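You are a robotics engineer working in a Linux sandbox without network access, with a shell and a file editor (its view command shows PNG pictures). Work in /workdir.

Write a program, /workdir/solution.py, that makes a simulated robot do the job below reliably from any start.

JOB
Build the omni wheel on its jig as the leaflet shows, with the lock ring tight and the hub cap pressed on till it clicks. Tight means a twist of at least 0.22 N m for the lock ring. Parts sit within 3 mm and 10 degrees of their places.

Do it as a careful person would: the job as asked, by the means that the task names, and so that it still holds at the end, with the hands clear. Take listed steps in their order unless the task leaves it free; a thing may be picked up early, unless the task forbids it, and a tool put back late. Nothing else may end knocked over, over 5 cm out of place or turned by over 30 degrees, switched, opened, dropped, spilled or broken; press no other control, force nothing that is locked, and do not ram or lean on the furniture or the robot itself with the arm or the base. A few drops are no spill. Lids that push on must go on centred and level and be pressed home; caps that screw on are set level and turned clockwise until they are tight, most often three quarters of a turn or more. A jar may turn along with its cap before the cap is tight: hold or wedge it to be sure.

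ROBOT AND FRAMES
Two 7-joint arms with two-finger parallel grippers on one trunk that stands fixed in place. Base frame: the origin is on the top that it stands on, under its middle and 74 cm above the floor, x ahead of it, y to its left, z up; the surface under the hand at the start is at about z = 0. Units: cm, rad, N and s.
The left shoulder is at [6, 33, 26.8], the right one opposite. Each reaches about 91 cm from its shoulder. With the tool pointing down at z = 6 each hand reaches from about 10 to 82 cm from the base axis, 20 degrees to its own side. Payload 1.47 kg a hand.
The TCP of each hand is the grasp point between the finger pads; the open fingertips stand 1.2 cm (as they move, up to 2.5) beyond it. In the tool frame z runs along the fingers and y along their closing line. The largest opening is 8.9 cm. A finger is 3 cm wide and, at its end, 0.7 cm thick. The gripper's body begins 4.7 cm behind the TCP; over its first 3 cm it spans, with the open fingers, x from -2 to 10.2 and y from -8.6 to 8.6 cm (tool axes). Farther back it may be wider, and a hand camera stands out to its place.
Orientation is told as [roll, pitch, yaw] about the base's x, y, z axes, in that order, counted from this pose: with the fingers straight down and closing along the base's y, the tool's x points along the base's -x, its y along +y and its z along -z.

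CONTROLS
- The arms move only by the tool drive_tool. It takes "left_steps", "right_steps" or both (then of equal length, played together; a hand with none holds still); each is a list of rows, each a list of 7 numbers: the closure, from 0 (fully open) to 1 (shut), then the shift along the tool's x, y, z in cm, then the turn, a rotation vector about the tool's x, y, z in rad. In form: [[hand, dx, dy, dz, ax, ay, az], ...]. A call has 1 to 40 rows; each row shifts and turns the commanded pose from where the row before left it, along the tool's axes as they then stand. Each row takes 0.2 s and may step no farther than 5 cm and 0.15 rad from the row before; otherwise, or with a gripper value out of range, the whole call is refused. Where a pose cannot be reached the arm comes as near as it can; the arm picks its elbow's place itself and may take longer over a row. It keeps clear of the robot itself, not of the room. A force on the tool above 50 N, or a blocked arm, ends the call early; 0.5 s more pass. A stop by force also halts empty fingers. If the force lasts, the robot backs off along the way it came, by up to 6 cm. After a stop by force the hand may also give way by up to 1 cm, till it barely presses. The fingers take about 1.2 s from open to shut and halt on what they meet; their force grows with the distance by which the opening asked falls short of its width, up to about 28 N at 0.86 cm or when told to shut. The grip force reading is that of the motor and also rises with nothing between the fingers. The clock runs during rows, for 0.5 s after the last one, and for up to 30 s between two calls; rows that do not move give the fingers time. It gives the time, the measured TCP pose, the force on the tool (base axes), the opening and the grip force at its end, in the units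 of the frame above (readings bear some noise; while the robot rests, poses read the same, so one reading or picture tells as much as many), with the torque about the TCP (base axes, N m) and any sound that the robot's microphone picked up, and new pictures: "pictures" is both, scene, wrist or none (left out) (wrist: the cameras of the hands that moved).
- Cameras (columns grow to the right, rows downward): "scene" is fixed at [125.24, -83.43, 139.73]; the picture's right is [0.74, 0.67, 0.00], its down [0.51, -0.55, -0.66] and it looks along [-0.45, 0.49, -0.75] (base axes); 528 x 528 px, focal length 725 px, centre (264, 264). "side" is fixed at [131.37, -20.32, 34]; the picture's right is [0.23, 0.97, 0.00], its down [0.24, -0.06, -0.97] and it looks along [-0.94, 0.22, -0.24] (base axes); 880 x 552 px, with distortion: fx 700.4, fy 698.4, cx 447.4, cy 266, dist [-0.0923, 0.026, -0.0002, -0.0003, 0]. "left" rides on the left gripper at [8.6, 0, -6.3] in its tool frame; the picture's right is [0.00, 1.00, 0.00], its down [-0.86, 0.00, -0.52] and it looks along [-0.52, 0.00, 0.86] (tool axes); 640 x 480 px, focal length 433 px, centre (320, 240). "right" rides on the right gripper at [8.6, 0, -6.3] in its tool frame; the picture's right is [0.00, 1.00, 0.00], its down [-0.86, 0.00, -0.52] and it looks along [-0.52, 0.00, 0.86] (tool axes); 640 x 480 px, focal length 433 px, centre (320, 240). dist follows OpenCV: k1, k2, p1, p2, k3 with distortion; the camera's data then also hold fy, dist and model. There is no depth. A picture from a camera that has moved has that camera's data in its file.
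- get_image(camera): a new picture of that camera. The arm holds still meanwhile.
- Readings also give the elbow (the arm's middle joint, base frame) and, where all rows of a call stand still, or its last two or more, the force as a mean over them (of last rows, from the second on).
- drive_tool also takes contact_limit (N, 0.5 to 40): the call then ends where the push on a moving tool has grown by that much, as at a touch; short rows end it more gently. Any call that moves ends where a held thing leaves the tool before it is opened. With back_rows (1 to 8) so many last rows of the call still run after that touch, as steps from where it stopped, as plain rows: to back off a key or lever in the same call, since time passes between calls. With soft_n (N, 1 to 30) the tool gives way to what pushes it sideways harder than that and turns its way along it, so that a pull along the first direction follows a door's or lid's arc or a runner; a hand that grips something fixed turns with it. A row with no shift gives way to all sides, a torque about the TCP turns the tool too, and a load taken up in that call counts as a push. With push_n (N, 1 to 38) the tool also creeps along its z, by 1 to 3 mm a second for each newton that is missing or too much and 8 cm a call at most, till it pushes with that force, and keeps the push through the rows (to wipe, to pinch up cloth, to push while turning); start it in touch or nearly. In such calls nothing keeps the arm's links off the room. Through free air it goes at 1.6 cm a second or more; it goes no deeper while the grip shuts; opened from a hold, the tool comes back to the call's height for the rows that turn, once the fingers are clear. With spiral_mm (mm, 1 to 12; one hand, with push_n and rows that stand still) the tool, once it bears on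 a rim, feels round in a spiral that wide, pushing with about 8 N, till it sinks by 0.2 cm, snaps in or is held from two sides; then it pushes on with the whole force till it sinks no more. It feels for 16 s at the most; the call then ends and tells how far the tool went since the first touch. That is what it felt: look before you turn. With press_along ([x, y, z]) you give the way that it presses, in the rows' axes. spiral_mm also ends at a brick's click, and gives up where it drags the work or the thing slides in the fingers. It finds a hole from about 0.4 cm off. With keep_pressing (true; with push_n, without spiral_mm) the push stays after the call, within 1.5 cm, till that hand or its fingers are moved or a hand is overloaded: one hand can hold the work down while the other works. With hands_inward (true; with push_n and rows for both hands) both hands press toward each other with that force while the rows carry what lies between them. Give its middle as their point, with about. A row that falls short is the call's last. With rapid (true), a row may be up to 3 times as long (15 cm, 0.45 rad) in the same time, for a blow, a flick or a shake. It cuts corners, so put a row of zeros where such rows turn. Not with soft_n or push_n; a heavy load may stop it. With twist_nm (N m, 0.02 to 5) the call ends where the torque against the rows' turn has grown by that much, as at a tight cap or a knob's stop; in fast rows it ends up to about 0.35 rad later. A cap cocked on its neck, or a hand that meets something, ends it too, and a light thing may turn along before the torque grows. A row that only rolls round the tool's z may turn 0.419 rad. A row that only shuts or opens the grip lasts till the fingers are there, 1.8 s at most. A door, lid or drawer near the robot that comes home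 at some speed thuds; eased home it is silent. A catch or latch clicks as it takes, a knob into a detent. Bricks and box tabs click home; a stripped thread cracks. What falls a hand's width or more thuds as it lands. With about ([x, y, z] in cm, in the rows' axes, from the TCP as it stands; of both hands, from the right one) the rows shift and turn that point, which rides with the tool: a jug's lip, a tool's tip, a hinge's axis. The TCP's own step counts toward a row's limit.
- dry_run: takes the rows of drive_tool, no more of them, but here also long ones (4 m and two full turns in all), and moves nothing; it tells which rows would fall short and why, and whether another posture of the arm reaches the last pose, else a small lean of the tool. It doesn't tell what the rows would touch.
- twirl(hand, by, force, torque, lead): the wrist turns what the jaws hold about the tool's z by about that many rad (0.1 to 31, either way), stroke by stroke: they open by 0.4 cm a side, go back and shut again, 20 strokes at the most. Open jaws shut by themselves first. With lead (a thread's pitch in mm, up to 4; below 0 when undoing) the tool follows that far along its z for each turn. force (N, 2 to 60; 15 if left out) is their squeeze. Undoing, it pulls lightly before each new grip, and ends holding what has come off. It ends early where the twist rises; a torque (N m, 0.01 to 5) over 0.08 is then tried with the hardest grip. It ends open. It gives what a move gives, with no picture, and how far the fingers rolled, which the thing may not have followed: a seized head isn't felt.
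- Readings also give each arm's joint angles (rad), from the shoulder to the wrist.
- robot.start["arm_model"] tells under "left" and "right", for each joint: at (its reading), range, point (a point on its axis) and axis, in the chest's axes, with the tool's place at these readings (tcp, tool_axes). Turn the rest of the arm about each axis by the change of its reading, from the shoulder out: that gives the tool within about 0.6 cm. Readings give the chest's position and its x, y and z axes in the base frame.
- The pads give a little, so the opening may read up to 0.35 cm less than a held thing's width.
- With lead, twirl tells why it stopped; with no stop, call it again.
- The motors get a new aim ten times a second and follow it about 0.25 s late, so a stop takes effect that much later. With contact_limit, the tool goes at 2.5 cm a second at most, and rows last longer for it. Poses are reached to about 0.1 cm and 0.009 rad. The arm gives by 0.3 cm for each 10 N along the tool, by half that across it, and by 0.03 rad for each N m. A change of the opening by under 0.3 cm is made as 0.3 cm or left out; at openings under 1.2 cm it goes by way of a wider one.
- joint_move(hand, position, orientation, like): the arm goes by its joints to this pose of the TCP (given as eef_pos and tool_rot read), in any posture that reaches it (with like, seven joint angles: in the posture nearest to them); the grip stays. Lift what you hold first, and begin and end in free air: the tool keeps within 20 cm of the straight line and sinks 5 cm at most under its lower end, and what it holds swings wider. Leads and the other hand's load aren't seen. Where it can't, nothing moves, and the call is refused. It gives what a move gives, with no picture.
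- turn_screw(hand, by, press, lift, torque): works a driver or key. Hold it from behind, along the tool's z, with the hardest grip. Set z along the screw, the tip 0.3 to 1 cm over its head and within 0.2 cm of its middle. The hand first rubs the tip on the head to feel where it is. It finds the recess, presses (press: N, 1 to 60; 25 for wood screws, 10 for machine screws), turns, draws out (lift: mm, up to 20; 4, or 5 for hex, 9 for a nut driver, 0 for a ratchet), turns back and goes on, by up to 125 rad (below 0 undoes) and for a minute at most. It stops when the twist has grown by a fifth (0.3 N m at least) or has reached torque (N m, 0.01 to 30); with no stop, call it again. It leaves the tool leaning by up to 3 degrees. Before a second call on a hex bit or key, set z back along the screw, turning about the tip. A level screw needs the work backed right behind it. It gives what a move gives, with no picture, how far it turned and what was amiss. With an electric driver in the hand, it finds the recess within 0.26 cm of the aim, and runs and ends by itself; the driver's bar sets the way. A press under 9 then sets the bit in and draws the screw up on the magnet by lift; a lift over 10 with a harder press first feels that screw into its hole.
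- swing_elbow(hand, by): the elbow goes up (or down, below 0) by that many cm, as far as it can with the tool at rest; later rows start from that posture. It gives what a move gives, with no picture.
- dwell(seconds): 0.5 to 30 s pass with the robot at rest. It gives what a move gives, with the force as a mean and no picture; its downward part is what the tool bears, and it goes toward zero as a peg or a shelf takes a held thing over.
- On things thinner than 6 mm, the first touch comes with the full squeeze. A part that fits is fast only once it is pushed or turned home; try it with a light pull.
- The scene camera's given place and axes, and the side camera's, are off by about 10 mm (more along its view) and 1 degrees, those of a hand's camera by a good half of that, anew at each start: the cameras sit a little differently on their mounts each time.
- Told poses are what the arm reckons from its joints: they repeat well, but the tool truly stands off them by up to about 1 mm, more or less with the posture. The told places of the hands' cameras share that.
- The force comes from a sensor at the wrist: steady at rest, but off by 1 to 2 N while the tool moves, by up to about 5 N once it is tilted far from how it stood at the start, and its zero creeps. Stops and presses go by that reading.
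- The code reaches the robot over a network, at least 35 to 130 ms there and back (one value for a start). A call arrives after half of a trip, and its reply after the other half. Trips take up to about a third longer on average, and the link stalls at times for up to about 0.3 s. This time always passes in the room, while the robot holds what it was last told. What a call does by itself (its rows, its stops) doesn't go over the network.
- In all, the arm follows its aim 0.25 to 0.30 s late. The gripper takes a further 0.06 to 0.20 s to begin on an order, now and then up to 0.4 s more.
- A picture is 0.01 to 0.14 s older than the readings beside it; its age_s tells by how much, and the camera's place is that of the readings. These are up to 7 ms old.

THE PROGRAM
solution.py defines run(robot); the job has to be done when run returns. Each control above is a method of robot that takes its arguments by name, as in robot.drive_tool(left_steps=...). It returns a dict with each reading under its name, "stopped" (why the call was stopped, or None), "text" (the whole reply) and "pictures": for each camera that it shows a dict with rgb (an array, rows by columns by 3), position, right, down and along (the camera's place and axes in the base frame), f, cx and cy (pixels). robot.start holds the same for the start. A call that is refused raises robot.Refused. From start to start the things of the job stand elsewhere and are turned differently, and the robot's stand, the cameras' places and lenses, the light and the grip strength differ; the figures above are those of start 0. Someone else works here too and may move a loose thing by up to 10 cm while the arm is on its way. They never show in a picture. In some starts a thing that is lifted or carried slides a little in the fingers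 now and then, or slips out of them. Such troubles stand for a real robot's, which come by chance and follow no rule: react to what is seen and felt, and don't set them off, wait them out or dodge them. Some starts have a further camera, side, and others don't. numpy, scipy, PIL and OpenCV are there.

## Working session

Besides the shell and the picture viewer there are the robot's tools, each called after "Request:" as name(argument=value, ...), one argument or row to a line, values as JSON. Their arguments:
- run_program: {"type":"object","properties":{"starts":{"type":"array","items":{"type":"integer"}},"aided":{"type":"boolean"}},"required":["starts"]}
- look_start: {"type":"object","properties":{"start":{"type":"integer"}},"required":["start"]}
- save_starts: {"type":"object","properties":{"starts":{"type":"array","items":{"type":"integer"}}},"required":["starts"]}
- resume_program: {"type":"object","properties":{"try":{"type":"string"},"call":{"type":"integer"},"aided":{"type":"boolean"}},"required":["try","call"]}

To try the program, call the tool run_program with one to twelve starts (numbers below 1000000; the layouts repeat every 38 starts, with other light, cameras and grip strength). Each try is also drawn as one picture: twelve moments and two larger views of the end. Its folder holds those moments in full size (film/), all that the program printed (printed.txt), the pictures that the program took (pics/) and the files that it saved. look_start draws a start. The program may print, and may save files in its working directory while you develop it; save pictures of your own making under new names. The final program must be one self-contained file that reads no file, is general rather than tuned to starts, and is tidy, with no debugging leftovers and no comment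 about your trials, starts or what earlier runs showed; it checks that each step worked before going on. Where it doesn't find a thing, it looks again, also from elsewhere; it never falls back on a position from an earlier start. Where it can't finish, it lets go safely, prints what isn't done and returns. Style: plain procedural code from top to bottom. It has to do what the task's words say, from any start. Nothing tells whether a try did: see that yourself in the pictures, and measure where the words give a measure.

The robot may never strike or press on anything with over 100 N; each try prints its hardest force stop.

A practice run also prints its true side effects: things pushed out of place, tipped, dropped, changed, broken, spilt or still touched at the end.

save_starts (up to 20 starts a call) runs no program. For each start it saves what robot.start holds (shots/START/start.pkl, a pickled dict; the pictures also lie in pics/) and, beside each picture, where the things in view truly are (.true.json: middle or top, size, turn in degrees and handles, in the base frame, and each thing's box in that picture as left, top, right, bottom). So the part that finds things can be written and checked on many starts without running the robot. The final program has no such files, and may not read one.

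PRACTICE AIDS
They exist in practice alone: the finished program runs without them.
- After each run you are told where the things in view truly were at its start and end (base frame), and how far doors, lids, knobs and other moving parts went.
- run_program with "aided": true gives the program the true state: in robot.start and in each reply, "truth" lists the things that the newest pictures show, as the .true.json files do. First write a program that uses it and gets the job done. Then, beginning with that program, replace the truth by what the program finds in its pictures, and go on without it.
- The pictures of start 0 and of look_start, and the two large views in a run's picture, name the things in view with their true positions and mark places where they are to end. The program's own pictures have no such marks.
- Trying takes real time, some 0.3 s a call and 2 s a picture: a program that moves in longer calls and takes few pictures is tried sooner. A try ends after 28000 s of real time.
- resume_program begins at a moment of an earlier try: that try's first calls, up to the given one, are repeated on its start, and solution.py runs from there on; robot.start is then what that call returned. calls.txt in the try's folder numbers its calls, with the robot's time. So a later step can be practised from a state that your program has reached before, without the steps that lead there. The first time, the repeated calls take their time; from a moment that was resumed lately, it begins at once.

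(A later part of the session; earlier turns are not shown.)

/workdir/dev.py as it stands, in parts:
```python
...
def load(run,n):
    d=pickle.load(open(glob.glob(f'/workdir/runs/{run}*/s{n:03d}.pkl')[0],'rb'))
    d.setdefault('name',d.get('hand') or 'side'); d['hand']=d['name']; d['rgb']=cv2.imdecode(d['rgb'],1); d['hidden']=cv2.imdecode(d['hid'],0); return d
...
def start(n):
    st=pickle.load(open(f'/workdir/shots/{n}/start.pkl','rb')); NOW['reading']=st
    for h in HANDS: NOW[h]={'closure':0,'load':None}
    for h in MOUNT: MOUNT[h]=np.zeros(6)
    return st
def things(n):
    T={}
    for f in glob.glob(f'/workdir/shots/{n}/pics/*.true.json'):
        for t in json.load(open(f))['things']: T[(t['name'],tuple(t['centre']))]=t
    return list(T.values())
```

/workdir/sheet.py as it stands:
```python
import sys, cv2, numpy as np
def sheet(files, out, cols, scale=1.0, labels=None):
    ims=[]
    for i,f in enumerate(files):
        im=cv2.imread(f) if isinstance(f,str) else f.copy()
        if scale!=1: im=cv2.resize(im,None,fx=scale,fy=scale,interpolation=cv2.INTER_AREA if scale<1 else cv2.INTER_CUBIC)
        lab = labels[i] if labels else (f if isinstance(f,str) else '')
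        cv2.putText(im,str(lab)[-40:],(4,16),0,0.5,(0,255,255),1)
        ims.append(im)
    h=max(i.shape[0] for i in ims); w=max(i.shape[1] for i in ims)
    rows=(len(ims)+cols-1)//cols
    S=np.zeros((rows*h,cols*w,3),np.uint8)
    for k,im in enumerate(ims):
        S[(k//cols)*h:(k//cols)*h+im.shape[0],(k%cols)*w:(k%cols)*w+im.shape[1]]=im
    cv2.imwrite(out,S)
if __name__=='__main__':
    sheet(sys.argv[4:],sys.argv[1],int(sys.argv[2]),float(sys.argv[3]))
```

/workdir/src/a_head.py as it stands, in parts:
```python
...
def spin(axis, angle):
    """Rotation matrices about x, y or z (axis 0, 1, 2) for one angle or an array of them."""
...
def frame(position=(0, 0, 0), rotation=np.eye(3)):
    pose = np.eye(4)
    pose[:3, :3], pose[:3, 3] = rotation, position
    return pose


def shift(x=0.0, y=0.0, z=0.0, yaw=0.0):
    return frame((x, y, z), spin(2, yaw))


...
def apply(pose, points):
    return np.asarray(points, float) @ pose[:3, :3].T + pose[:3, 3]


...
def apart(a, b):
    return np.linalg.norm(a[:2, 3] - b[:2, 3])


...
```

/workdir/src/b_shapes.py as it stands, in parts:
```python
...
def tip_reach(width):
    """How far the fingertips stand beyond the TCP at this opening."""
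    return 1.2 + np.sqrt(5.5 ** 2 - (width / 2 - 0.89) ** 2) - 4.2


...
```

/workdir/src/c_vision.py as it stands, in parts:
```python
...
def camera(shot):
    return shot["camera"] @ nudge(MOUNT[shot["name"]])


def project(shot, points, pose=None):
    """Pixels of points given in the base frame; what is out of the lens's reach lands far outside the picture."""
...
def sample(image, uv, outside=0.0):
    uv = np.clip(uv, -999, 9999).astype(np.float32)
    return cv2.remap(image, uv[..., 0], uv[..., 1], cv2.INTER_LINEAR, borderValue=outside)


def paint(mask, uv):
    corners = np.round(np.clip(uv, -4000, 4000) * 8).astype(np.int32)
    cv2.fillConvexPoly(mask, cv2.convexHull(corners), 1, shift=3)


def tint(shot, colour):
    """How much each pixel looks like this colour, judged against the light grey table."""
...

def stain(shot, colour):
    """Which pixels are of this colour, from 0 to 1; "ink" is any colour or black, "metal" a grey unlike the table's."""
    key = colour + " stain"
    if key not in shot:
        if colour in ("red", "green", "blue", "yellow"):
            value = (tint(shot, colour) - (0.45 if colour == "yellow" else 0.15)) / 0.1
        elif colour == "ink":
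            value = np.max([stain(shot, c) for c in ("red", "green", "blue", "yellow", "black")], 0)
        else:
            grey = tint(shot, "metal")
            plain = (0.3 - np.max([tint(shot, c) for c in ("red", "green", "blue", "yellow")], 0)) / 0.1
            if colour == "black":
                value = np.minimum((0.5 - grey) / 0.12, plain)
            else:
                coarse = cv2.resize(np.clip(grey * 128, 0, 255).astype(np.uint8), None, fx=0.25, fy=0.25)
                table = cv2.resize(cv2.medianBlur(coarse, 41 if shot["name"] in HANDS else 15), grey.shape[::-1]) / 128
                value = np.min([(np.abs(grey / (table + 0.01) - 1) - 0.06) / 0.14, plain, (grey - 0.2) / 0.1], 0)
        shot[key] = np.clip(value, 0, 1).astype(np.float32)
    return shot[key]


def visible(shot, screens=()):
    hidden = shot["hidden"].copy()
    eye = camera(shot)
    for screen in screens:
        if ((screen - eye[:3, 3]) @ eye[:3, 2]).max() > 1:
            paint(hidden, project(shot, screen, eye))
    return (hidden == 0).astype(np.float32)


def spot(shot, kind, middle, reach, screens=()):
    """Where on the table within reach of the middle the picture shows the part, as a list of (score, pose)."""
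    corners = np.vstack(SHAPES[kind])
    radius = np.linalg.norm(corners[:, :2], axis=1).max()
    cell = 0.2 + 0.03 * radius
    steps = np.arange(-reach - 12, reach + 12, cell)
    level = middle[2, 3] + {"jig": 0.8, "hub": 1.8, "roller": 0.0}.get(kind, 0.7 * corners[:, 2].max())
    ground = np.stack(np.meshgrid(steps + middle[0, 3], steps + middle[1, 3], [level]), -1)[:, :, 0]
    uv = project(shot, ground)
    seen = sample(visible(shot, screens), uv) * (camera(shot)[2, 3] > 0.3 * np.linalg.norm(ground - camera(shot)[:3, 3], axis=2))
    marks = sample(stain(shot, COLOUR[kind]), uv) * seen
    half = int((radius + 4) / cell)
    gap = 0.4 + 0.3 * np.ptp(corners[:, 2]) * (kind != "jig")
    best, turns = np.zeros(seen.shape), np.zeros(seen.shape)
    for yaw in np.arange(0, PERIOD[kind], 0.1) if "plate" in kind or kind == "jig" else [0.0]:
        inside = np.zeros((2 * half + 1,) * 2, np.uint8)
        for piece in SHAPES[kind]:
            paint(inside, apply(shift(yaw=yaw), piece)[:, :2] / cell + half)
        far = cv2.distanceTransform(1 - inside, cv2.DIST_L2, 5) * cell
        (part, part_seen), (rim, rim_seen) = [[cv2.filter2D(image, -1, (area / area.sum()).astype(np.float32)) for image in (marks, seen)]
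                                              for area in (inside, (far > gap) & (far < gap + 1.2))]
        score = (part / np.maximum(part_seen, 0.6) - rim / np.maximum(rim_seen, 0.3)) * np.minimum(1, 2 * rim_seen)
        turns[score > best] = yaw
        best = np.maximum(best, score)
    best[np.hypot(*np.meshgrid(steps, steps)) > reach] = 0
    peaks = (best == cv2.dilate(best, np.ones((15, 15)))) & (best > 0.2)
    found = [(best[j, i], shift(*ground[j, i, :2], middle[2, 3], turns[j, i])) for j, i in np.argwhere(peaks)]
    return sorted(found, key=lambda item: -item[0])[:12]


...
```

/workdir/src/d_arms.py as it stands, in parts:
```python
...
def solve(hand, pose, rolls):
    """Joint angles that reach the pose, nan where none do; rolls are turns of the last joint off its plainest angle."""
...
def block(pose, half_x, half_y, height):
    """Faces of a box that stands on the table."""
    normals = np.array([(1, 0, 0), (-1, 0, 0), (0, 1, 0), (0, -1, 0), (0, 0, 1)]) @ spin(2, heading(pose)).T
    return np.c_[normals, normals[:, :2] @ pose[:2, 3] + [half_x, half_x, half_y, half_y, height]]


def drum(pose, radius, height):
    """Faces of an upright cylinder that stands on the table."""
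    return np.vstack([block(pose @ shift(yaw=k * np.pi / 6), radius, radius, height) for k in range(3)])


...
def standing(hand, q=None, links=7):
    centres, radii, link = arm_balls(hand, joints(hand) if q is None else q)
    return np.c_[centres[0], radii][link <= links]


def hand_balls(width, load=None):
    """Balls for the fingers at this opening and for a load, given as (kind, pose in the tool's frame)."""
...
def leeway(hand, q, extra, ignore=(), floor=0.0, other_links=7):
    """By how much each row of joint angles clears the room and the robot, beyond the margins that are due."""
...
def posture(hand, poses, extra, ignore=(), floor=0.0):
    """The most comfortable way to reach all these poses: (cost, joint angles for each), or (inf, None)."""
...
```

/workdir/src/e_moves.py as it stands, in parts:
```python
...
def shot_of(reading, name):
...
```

View /tmp/a.png

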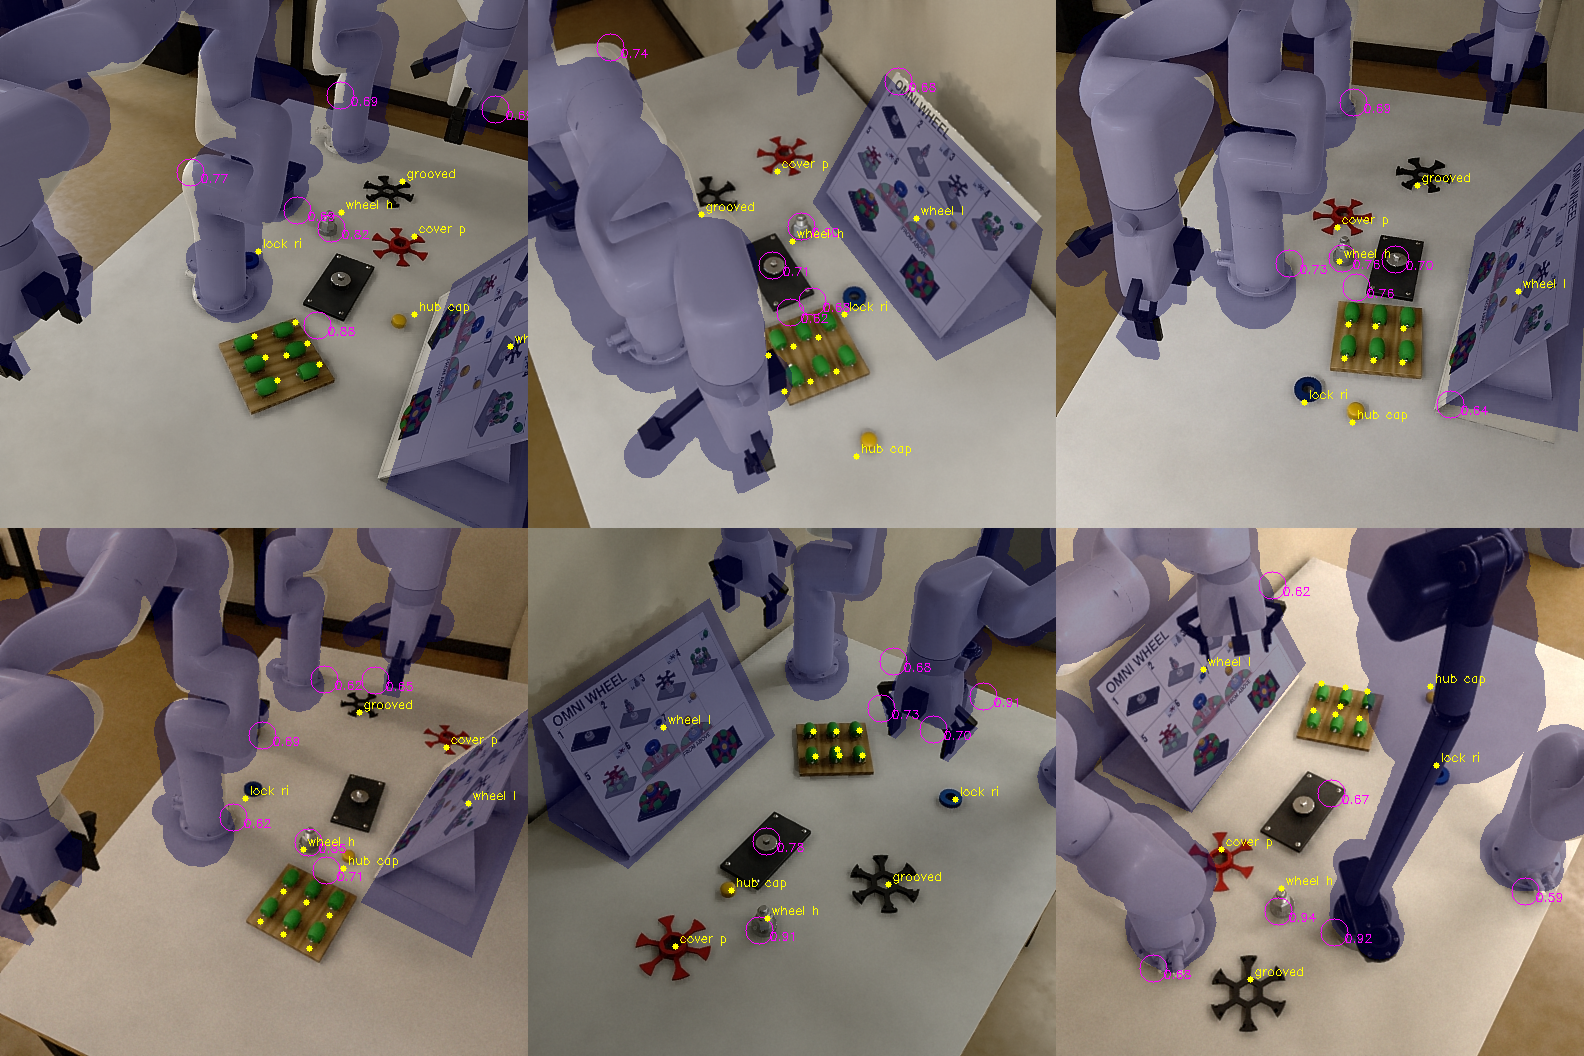

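```bash
cd /workdir && python - <<'E'
s=open('/workdir/src/c_vision.py').read()
i=s.index('def stain'); j=s.index('def visible')
s=s[:i]+'''def stain(shot, colour):
    """Which pixels are of this colour, from 0 to 1; "ink" is any colour or black."""
    key, hues = colour + " stain", ("red", "green", "blue", "yellow")
    if key not in shot:
        if colour == "ink":
            value = np.max([stain(shot, c) for c in (*hues, "black")], 0)
        elif colour == "black":
            value = np.minimum((0.5 - tint(shot, "metal")) / 0.12, (0.3 - np.max([tint(shot, c) for c in hues], 0)) / 0.1)
        else:
            value = (tint(shot, colour) - (0.45 if colour == "yellow" else 0.15)) / 0.1
        shot[key] = np.clip(value, 0, 1).astype(np.float32)
    return shot[key]


'''+s[j:]
s=s.replace('''    marks = sample(stain(shot, COLOUR[kind]), uv) * seen
''','''    if kind == "hub":
        grey = cv2.GaussianBlur(sample(tint(shot, "metal"), uv), (0, 0), 0.7)
        busy = np.clip(cv2.morphologyEx(grey, cv2.MORPH_GRADIENT, np.ones((5, 5))) / (grey + 0.3) / 0.12 - 0.7, 0, 1)
        marks = busy * (1 - cv2.dilate(cv2.erode(sample(stain(shot, "ink"), uv), np.ones((5, 5))), np.ones((11, 11)))) * seen
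        clutter = np.maximum(busy * seen, 0.5 * (1 - seen))
    else:
        marks = clutter = sample(stain(shot, COLOUR[kind]), uv) * seen
''')
s=s.replace('''        (part, part_seen), (rim, rim_seen) = [[cv2.filter2D(image, -1, (area / area.sum()).astype(np.float32)) for image in (marks, seen)]
                                              for area in (inside, (far > gap) & (far < gap + 1.2))]
''','''        outside = (far > gap) & (far < gap + 1.2)
        part, part_seen, rim, rim_seen = [cv2.filter2D(image, -1, (area / area.sum()).astype(np.float32)) for image, area in
                                          ((marks, inside), (seen, inside), (clutter, outside), (seen, outside))]
''')
open('/workdir/src/c_vision.py','w').write(s)
E
cat > t10.py <<'E'
from dev import *
D={**pickle.load(open('/tmp/spots0.pkl','rb')),**pickle.load(open('/tmp/spots1.pkl','rb'))}; J=pickle.load(open('jigs.pkl','rb'))
for n in range(38):
    st=start(n); S=[shot_of(st,c) for c in ('scene','side','left','right')]; P=D[n][0]; scr=[apply(P,LEAFLET*[1.1,1.1,1.07])]
    R=[spot(s,'hub',shift(35,0),65,scr) for s in S]; tt=[shift(*t['centre']) for t in things(n) if t['name']=='wheel hub']
    tr=[max([s for s,p in r if min(apart(p,t) for t in tt)<(7,9,3,3)[i]],default=0) for i,r in enumerate(R)]
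    fa=[max([s for s,p in r if min(apart(p,t) for t in tt)>=(7,10,4,4)[i] and apart(p,J[n])>8],default=0) for i,r in enumerate(R)]
    f=lambda v:''.join(str(min(9,int(x*10))) if x else '.' for x in v)
    print(n,f(tr),f(fa),end=' | ')
E
python t10.py
```

```text
0 96.7 3432 | 1 35.. 36.3 | 2 67.. 2552 | 3 7798 442. | 4 53.. 4453 | 5 4.59 35.. | 6 6... 44.3 | 7 88.. 55.3 | 8 758. 5... | 9 83.. 4454 | 10 32.. 5443 | 11 75.. 2432 | 12 83.. 7453 | 13 84.. 54.5 | 14 .... 446. | 15 42.. 4453 | 16 7.7. 34.. | 17 .6.. 6432 | 18 75.. 35.3 | 19 6... 4563 | 20 42.. 3333 | 21 552. 3452 | 22 34.. 63.4 | 23 7445 46.5 | 24 96.4 3.33 | 25 84.. 3324 | 26 7... 3453 | 27 767. .352 | 28 66.. 6343 | 29 869. 452. | 30 74.. 3523 | 31 57.. 33.4 | 32 8... 5554 | 33 32.. 3462 | 34 95.. 6452 | 35 76.. 5633 | 36 76.. 43.5 | 37 6.9. 4552 | 
```

```bash
cd /workdir && cat > t9.py <<'E'
from dev import *
ims=[]
for n in [1,10,14,20,22,33,5,15,4,12,21,31]:
    st=start(n); s=shot_of(st,'scene'); t=[t for t in things(n) if t['name']=='wheel hub'][0]
    im=s['rgb'][...,::-1].copy(); v=visible(s); im[v==0]=im[v==0]*.6+np.array([80,0,0])*.4
    uv=project(s,np.array([t['centre']]))[0]
    ims.append(cv2.resize(cv2.getRectSubPix(im,(100,100),tuple(map(float,uv))),None,fx=2.2,fy=2.2,interpolation=cv2.INTER_CUBIC))
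sheet(ims,'/tmp/a.png',6)
E
python t9.py
```

```text
(no output)
```

View /tmp/a.png

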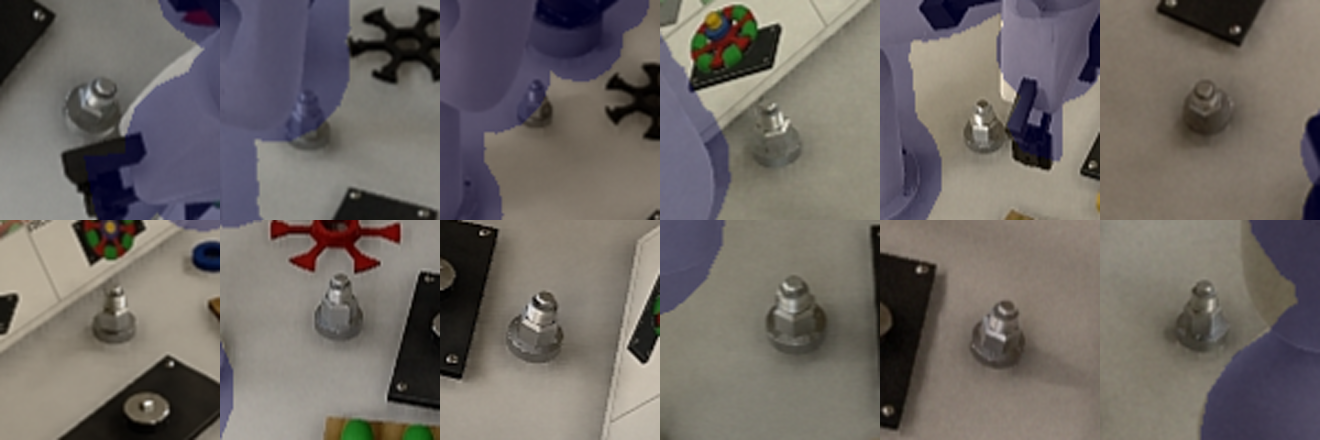

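```bash
cd /workdir && python - <<'E'
s=open('/workdir/src/c_vision.py').read()
s=s.replace('''        marks = busy * (1 - cv2.dilate(cv2.erode(sample(stain(shot, "ink"), uv), np.ones((5, 5))), np.ones((11, 11)))) * seen
''','''        other = np.max([sample(stain(shot, c), uv) for c in ("red", "green", "blue", "yellow")] + [grey < 0.3], 0)
        marks = busy * (1 - cv2.dilate(cv2.erode(other, np.ones((3, 3))), np.ones((9, 9)))) * seen
''')
s=s.replace("clutter = np.maximum(busy * seen, 0.5 * (1 - seen))","clutter = np.maximum(busy * seen, 0.3 * (1 - seen))")
s=s.replace('''            paint(inside, apply(shift(yaw=yaw), piece)[:, :2] / cell + half)
''','''            points = apply(shift(z=middle[2, 3] - level, yaw=yaw), piece)
            paint(inside, (points[:, :2] + points[:, 2:] * slant) / cell + half)
''')
s=s.replace('''    gap = 0.4 + 0.3 * np.ptp(corners[:, 2]) * (kind != "jig")
''','''    slant = camera(shot)[:2, 2] / max(-camera(shot)[2, 2], 0.6)
    gap = 0.5 + 0.15 * np.ptp(corners[:, 2])
''').replace("half = int((radius + 4) / cell)","half = int((max(radius, corners[:, 2].max()) + 3) / cell)")
open('/workdir/src/c_vision.py','w').write(s)
E
python t10.py
```

```text
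0 95.8 ..22 | 1 55.. 44.3 | 2 97.. 26.. | 3 9797 242. | 4 73.. 3.4. | 5 7..9 3... | 6 3... 2... | 7 89.. 34.2 | 8 968. 3... | 9 73.. 2233 | 10 74.. 22.. | 11 87.. ..2. | 12 94.. 434. | 13 94.. 52.2 | 14 23.. 22.. | 15 7... 3243 | 16 8.9. 33.. | 17 .7.. .32. | 18 93.. 2... | 19 8... 3.5. | 20 52.. 3.3. | 21 86.. 234. | 22 63.. 5533 | 23 7625 25.5 | 24 95.3 3.22 | 25 92.. 26.3 | 26 8... 2.33 | 27 857. .... | 28 86.. 52.3 | 29 979. 522. | 30 84.. 33.4 | 31 85.. 2..4 | 32 9... 5.43 | 33 64.. 3252 | 34 95.. 534. | 35 96.. 64.2 | 36 98.. 52.4 | 37 938. 2... | 
```

```bash
cd /workdir && cat runs/014*/printed.txt | cut -c1-220 | head -40; cat runs/014*/calls.txt | tail -22 | cut -c1-200; cat runs/012*/printed.txt | cut -c1-200 | tail -12; ls runs/012*
```

```text
[ 0.693  0.546  0.044  1.691 -0.023  0.901 -1.278]
turn call 1 t 193.1 [50.05   6.47   9.35   0.007  0.007 -2.372] w 4.61 F [-1.2, 1.0, 3.9] T [-0.08, -0.05, 0.03] None
-0.11
dict_keys(['stopped', 'text', 'taken', 'truth', 'pictures']) taken
    TRUTH lock ring [50.0, 6.5, 7.4] 14.0 0 [6.9, 8.0]
turn call 4 t 195.8 [50.06   6.44   9.32   0.002 -0.003  2.66 ] w 4.61 F [-1.5, 0.8, 3.2] T [-0.1, 0.08, 0.03] None
1.052
    TRUTH lock ring [50.0, 6.5, 7.4] -57.0 0 [6.8, 8.0]
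turn call 7 t 198.6 [50.     6.42   9.29   0.004 -0.004  1.409] w 4.61 F [-1.9, 0.2, 3.6] T [-0.04, -0.02, 0.04] None
2.208
    TRUTH lock ring [50.0, 6.5, 7.4] -129.0 0 [6.8, 7.9]
  [10 twirl t=228.4] fingers rolled: 6.301 | strokes: 3
twirl call 10 t 228.4 [49.97   6.45   9.24   0.001 -0.015  1.393] w 6.8 F [0.1, 0.6, -0.4] T [-0.09, 0.01, 0.0] None
2.323
    TRUTH lock ring [50.0, 6.5, 7.2] -129.0 0 [6.7, 7.8]
  [13 twirl t=258.8] fingers rolled: 6.301 | strokes: 3
twirl call 13 t 258.8 [49.98   6.42   9.18  -0.008 -0.014  1.372] w 6.8 F [0.0, 0.3, 0.1] T [-0.06, -0.01, 0.0] None
2.382
    TRUTH lock ring [50.0, 6.5, 7.1] -129.0 0 [6.5, 7.6]
  [16 twirl t=289.6] fingers rolled: 6.301 | strokes: 3
twirl call 16 t 289.6 [49.87   6.41   9.16  -0.007 -0.015  1.351] w 6.76 F [-0.1, 0.6, -0.2] T [-0.09, -0.01, 0.0] None
2.419
    TRUTH lock ring [50.0, 6.5, 6.9] -128.0 0 [6.4, 7.5]
  [19 twirl t=320.1] fingers rolled: 6.301 | strokes: 3
twirl call 19 t 320.1 [49.94   6.47   9.11  -0.008 -0.006  1.337] w 6.76 F [0.1, 0.4, 0.0] T [-0.06, 0.01, -0.01] None
2.443
    TRUTH lock ring [50.0, 6.5, 6.8] -126.0 0 [6.2, 7.3]
clock: 320.1
left_eef_pos: [35.92, 39.07, 47.42]
left_tool_rot: [0.004, 0.002, 1.74]
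left_wrist_force: [0.1, 0.1, 0.2]
left_mean force: [0.04, 0.02, 0.23]
left_ft_torque: [-0.01, 0.04, 0.0]
left_grip_width: 8.88
left_grip_force: 0.1
left_joint angles: [-0.166, -0.447, -0.023, 1.747, -0.009, 1.845, -1.59]
left_elbow: [-1.89, 31.8, 55.5]
right_eef_pos: [49.94, 6.47, 9.11]
right_tool_rot: [-0.009, 0.0, 1.337]
right_wrist_force: [0.1, 0.4, 0.0]
173 191.4 s get_image
174 193.1 s drive_tool
175 194.1 s dwell
176 194.2 s get_image
177 195.8 s drive_tool
178 196.9 s dwell
179 196.9 s get_image
180 198.6 s drive_tool
181 199.6 s dwell
182 199.6 s get_image
183 228.4 s twirl
184 229.4 s dwell
185 229.5 s get_image
186 258.8 s twirl
187 259.9 s dwell
188 259.9 s get_image
189 289.6 s twirl
190 290.6 s dwell
191 290.7 s get_image
192 320.1 s twirl
193 321.1 s dwell
194 321.2 s get_image
  [14 drive_tool t=164.9] stopped in row 3 (right hand): the held thing left the tool; the commanded pose is now the measured one
lift call 16 t 165.9 [33.07   5.54   8.84  -0.004 -0.003 -1.051] w 0.0 F [0.2, 0.4, -0.4] T [-0.07, 0.02, -0.01] None
    TRUTH lock ring [34.2, 4.7, 0.6] 98.0 0 [0.0, 1.1]
in hand [ 0.  0.  0.  0.  0. -0.] 0.0 [ 0.017 -0.192  3.49  -1.572 -2.717  0.002]
   cost 0.09 [ 0.735  0.544 -0.005  1.671 -0.     0.928 -1.079]
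over call 20 t 169.4 [50.18   6.52  11.66  -0.003 -0.    -1.335] w 0.0 F [-0.3, 0.6, -0.1] T [-0.09, -0.04, -0.02] None
    TRUTH lock ring [34.2, 4.7, 0.6] 98.0 0 [0.0, 1.1]
  [23 drive_tool t=172.4] stopped in row 6 (right hand): the force on the tool changed by as much as was asked; the commanded pose now lies on the row's line, as far along as the tool got
down call 23 t 172.4 [50.22   6.56  10.48  -0.001 -0.002 -1.335] w 0.0 F [0.0, 0.9, 0.1] T [-0.1, -0.01, 0.0] stopped in row 6 (ri
    TRUTH lock ring [34.2, 4.7, 0.6] 98.0 0 [0.0, 1.1]
[50.031  6.485  6.99   0.001  0.    -0.286]
real 24.2737774848938
calls.txt
film
film.png
pics
printed.txt
s001.pkl
s002.pkl
s003.pkl
s004.pkl
s005.pkl
s006.pkl
s007.pkl
s008.pkl
solution.py
```

```bash
cd /workdir && cat > t11.py <<'E'
from dev import *
import time,sys
J=pickle.load(open('jigs.pkl','rb'))
GRIP={"hub":(2.8,5.5,1.6,np.pi/6),"grooved plate":(6.8,8.2,.15,np.pi/2),"roller":(2.67,4.0,-.3,0),"cover plate":(4.28,6,.55,0),"lock ring":(4.55,6,.2,0),"hub cap":(2.76,4.5,.4,0)}
def grip(kind,yaw,tilt,roll=0):
    w,o,tip,y0=GRIP[kind]; corner=1.5*np.sign(tilt)
    return shift(z=tip,yaw=yaw)@DOWN@frame(rotation=spin(1,tilt))@shift(x=corner*.7,z=-tip_reach(w)-0.45*np.tan(abs(tilt)))
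def room(n):
    T=things(n); L=[t for t in T if 'leaflet' in t['name']][0]; leaf=shift(*L['centre'][:2],0,np.radians(L['yaw'])); ROOM.clear()
    nn=leaf[:3,:3]@LEAFLET_FACE[:3,2]; ROOM['leaflet']=np.vstack([block(leaf,21,9.65,26.7),np.r_[nn,nn@apply(leaf@LEAFLET_FACE,[0,0,0.2])]])
    y=leaf[:3,1]; B=np.vstack([standing(h) for h in HANDS]); far=max(12+y@leaf[:3,3],(B[:,:3]@y+B[:,3]).max()+.5)
    ROOM['wall']=np.array([np.r_[-y,-far]]); ROOM['jig']=block(J[n],8.5,4.5,1)
    for h in HANDS: ROOM[h]=drum(shift(6,-33*SIDE[h]),6.4,1.2)
    return T,far-y@leaf[:3,3]
for n in range(int(sys.argv[1]),38,2):
    st=start(n); T,w=room(n); t0=time.time(); jig=J[n]
    o=f'{n:2d} w{w:.0f} jig({jig[0,3]:.0f},{jig[1,3]:.0f}) '
    for h in HANDS:
        o+=''.join('#' if posture(h,[jig@shift(0,0,z,y)@DOWN for z in (14,6)],hand_balls(6))[1] is not None else '.' for y in np.arange(12)*np.pi/6)+' '
    for t in sorted(T,key=lambda t:t['name']):
        k={'wheel hub':'hub'}.get(t['name'],t['name'])
        if k not in GRIP: continue
        P=shift(*t['centre'][:2],2.36*(k=='roller'),np.radians(t['yaw']+90*(k=='roller')))
        step=PERIOD[k] if k in('hub','grooved plate','roller') else np.pi/6
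        r=''
        for h in HANDS:
            res='-'
            for tilt in (0,.1,.2,.3,.4,.5,.6,.7):
                if any(posture(h,[shift(z=z)@P@grip(k,GRIP[k][3]+y,s*tilt) for z in (8,0)],hand_balls(GRIP[k][1]),floor=-.3)[1] is not None for y in np.arange(0,6.28,step) for s in ((1,-1) if tilt else (1,))): res=str(int(tilt*10+.5)); break
            r+=res
        o+=f' {k[:3] if k!="roller" else ""}{r}'
    print(o,f'{time.time()-t0:.0f}s',flush=True)
E
export OMP_NUM_THREADS=1 OPENBLAS_NUM_THREADS=1; (python t11.py 0 > /tmp/o0 & python t11.py 1 > /tmp/o1; wait); cat /tmp/o0 /tmp/o1 | sort -n
```

```text
 0 w13 jig(48,9) ############ ############  cov00 gro00 hub60 loc00 00 23 01 14 03 06 hub00 0s
 1 w12 jig(25,3) ############ ############  cov20 gro00 hub11 loc00 00 00 00 00 00 00 hub00 1s
 2 w12 jig(26,-17) ############ ############  cov00 gro00 hub11 loc34 30 60 40 -0 50 -0 hub00 2s
 3 w15 jig(50,-7) ############ ############  cov74 gro5- hub10 loc00 00 00 00 00 00 00 hub00 1s
 4 w12 jig(31,-24) ############ ############  cov00 gro00 hub22 loc20 -0 -0 -0 -0 -0 -0 hub00 1s
 5 w15 jig(50,-6) ############ ############  cov72 gro04 hub00 loc00 00 00 00 00 00 00 hub00 0s
 6 w12 jig(27,-15) ############ ############  cov00 gro00 hub02 loc00 -2 70 30 60 30 60 hub00 1s
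 7 w12 jig(42,-5) ############ ############  cov03 gro00 hub00 loc10 00 10 00 30 20 50 hub00 0s
 8 w13 jig(59,-6) ############ ############  cov-6 gro00 hub30 loc00 00 00 00 00 00 00 hub23 1s
 9 w12 jig(27,-15) ############ ############  cov00 gro00 hub10 loc03 21 50 30 60 30 70 hub00 1s
10 w12 jig(20,-27) #########..# ............  cov00 gro00 hub-0 loc00 30 70 40 70 40 -0 hub00 1s
11 w12 jig(37,-26) ############ ############  cov00 gro00 hub-0 loc00 40 -0 50 -0 50 -0 hub02 1s
12 w12 jig(34,-18) ############ ############  cov00 gro00 hub20 loc-2 10 40 20 60 40 -0 hub00 1s
13 w12 jig(34,-3) ############ ############  cov00 gro10 hub00 loc00 30 70 20 50 00 30 hub00 0s
14 w12 jig(30,-24) ############ ############  cov00 gro00 hub60 loc00 -0 -0 -0 -0 -0 -0 hub00 1s
15 w12 jig(32,-21) ############ ############  cov00 gro00 hub-0 loc-0 30 60 30 70 40 70 hub00 1s
16 w14 jig(51,-6) ############ ############  cov-5 gro00 hub00 loc20 00 55 00 00 00 00 hub00 1s
17 w12 jig(40,-9) ############ ############  cov00 gro00 hub00 loc30 -0 -0 60 -0 40 -0 hub00 0s
18 w12 jig(37,-12) ############ ############  cov00 gro00 hub10 loc02 40 -0 50 -0 70 -0 hub00 1s
19 w12 jig(25,-23) ############ ############  cov00 gro00 hub00 loc34 10 42 40 70 -0 -0 hub00 2s
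20 w12 jig(27,1) ############ ############  cov00 gro00 hub00 loc00 00 00 00 00 00 00 hub00 0s
21 w12 jig(27,-20) ############ ############  cov00 gro00 hub00 loc01 40 -0 60 -0 -0 -0 hub00 0s
22 w12 jig(32,-17) ############ ############  cov00 gro00 hub-6 loc-0 00 30 10 40 20 50 hub02 3s
23 w12 jig(25,5) ############ ############  cov00 gro00 hub00 loc00 00 00 00 00 00 10 hub00 0s
24 w12 jig(31,-1) ############ ############  cov00 gro00 hub00 loc00 00 40 10 40 10 40 hub00 0s
25 w12 jig(41,15) ############ ############  cov05 gro0- hub00 loc00 00 00 00 00 00 00 hub00 0s
26 w12 jig(21,-18) ############ ############  cov00 gro00 hub00 loc00 -1 -0 -1 -0 30 70 hub00 0s
27 w12 jig(32,-25) ############ ############  cov00 gro00 hub00 loc23 50 -0 50 -0 40 -0 hub00 1s
28 w12 jig(23,5) ############ ############  cov10 gro00 hub20 loc00 00 00 00 00 00 00 hub00 0s
29 w12 jig(49,-7) ############ ############  cov-0 gro22 hub00 loc00 00 00 00 00 00 00 hub00 0s
30 w12 jig(41,-5) ############ ############  cov04 gro00 hub00 loc00 00 00 00 00 00 20 hub00 0s
31 w12 jig(41,-5) ############ ############  cov00 gro00 hub00 loc00 00 00 00 00 00 00 hub00 0s
32 w12 jig(35,-27) ############ ############  cov00 gro00 hub-0 loc60 40 -0 50 -0 60 -0 hub00 1s
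33 w12 jig(30,2) ############ ############  cov20 gro00 hub01 loc00 00 10 00 10 00 20 hub00 1s
34 w12 jig(38,-17) ############ ############  cov00 gro00 hub70 loc00 -1 -0 20 60 20 50 hub10 1s
35 w12 jig(21,5) ############ ############  cov20 gro01 hub00 loc01 00 00 00 00 00 00 hub00 1s
36 w12 jig(41,15) ############ ############  cov03 gro03 hub00 loc00 00 00 00 00 00 00 hub00 0s
37 w12 jig(37,-18) ############ ############  cov00 gro00 hub00 loc00 40 70 -0 -0 -0 -0 hub00 0s
```

```bash
cd /workdir && cat > t12.py <<'E'
from dev import *
import dev
st=start(10); print([j['range'] for j in st['arm_model']['right']['joints']] if 'joints' in st['arm_model']['right'] else st['arm_model']['right'])
for d in (12,14,16,18,20,22):
  for z in (6,9,14):
    P=shift(6+d,-33,z,np.pi/2)@DOWN
    q=solve('right',P,np.array([0.0])); ok=~np.isnan(q).any(1); q=q[ok]; q=q[np.abs(q[:,2]).argmin()]
    print(d,z,q, leeway('right',q[None],hand_balls(5),other_links=0).round(1))
J=pickle.load(open('jigs.pkl','rb'))
for n in (10,19,26,2,21,6): 
    st=start(n); s=shot_of(st,'scene'); T=things(n); t=[t for t in T if t['name']=='cover plate'][0]; c=spot(s,'cover plate',shift(*t['centre'][:2]),9)
    off=np.array(t['centre'][:2])-c[0][1][:2,3] if c else 0
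    print(n,J[n][:2,3]+off,np.linalg.norm(J[n][:2,3]+off-[6,-33]))
E
python t12.py
```

```text
{'at': [-1.53048, -0.26686, -0.0171, 2.05408, -0.00489, 1.3556, 1.59523], 'range': [[-3.05433, 3.05433], [-2.02458, 2.05949], [-3.05433, 3.05433], [-0.05236, 3.15905], [-3.05433, 3.05433], [-1.65806, 3.10669], [-3.05433, 3.05433]], 'point': [[6.0, -33.0, 0.0], [6.0, -33.0, 0.0], [5.69, -25.28, 28.27], [5.8, -30.34, 29.65], [6.64, -65.45, 29.87], [6.64, -65.45, 29.87], [6.82, -73.03, 20.16]], 'axis': [[0.0, 0.0, 1.0], [0.9992, 0.0403, 0.0], [-0.0106, 0.2635, 0.9646], [0.9997, 0.0238, 0.0045], [0.0242, -0.9764, -0.2147], [0.9997, 0.0248, -0.0002], [-0.0002, 0.0011, -1.0]], 'slides': [False, False, False, False, False, False, False], 'tcp': [6.82, -73.02, 5.18], 'tool_axes': [[-1.0, -0.0004, 0.0002], [-0.0004, 1.0, 0.0011], [-0.0002, 0.0011, -1.0]]}
12 6 [-3.142  2.578 -0.     3.467  3.142  2.903  1.571] [-5.8]
12 9 [-0.    -1.794  0.     3.35   0.     1.585  1.571] [-1.9]
12 14 [-0.    -1.643  0.     3.184  0.     1.601  1.571] [-0.4]
14 6 [-3.142  2.797 -0.     3.379  3.142  3.035  1.571] [-7.6]
14 9 [-0.    -1.48   0.     3.302  0.     1.319  1.571] [-0.7]
14 14 [-0.    -1.461  0.     3.156  0.     1.447  1.571] [1.6]
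16 6 [-3.142  2.902 -0.     3.307  3.142  3.068  1.571] [-7.9]
16 9 [-0.    -1.226  0.     3.248  0.     1.119  1.571] [0.8]
16 14 [ 3.142 -2.52  -0.     3.12   3.142 -2.542  1.571] [-6.4]
18 6 [-3.142  2.976 -0.     3.239  3.142  3.074  1.571] [-8.]
18 9 [-0.    -1.023  0.     3.191  0.     0.973  1.571] [2.4]
18 14 [ 3.142 -2.571 -0.     3.078  3.142 -2.635  1.571] [-6.8]
20 6 [ 3.142  3.035 -0.     3.173  3.142  3.067  1.571] [-7.9]
20 9 [ 3.142 -2.986 -0.     3.132  3.142 -2.995  1.571] [-8.2]
20 14 [ 3.142 -2.606 -0.     3.031  3.142 -2.716  1.571] [-6.7]
22 6 [-0.    -0.581  0.     3.107  0.     0.616  1.571] [3.7]
22 9 [ 3.142 -2.971 -0.     3.072  3.142 -3.04   1.571] [-8.9]
22 14 [ 3.142 -2.628 -0.     2.981  3.142 -2.788  1.571] [-5.9]
10 [ 21.814 -24.894] 17.771017957198726
19 [ 27.571 -19.135] 25.64305742100988
26 [ 21.715 -18.847] 21.14896814862993
2 [ 26.985 -18.262] 25.642875594086753
21 [ 26.398 -20.799] 23.76846164613698
6 [ 26.788 -15.432] 27.217272673346542
```

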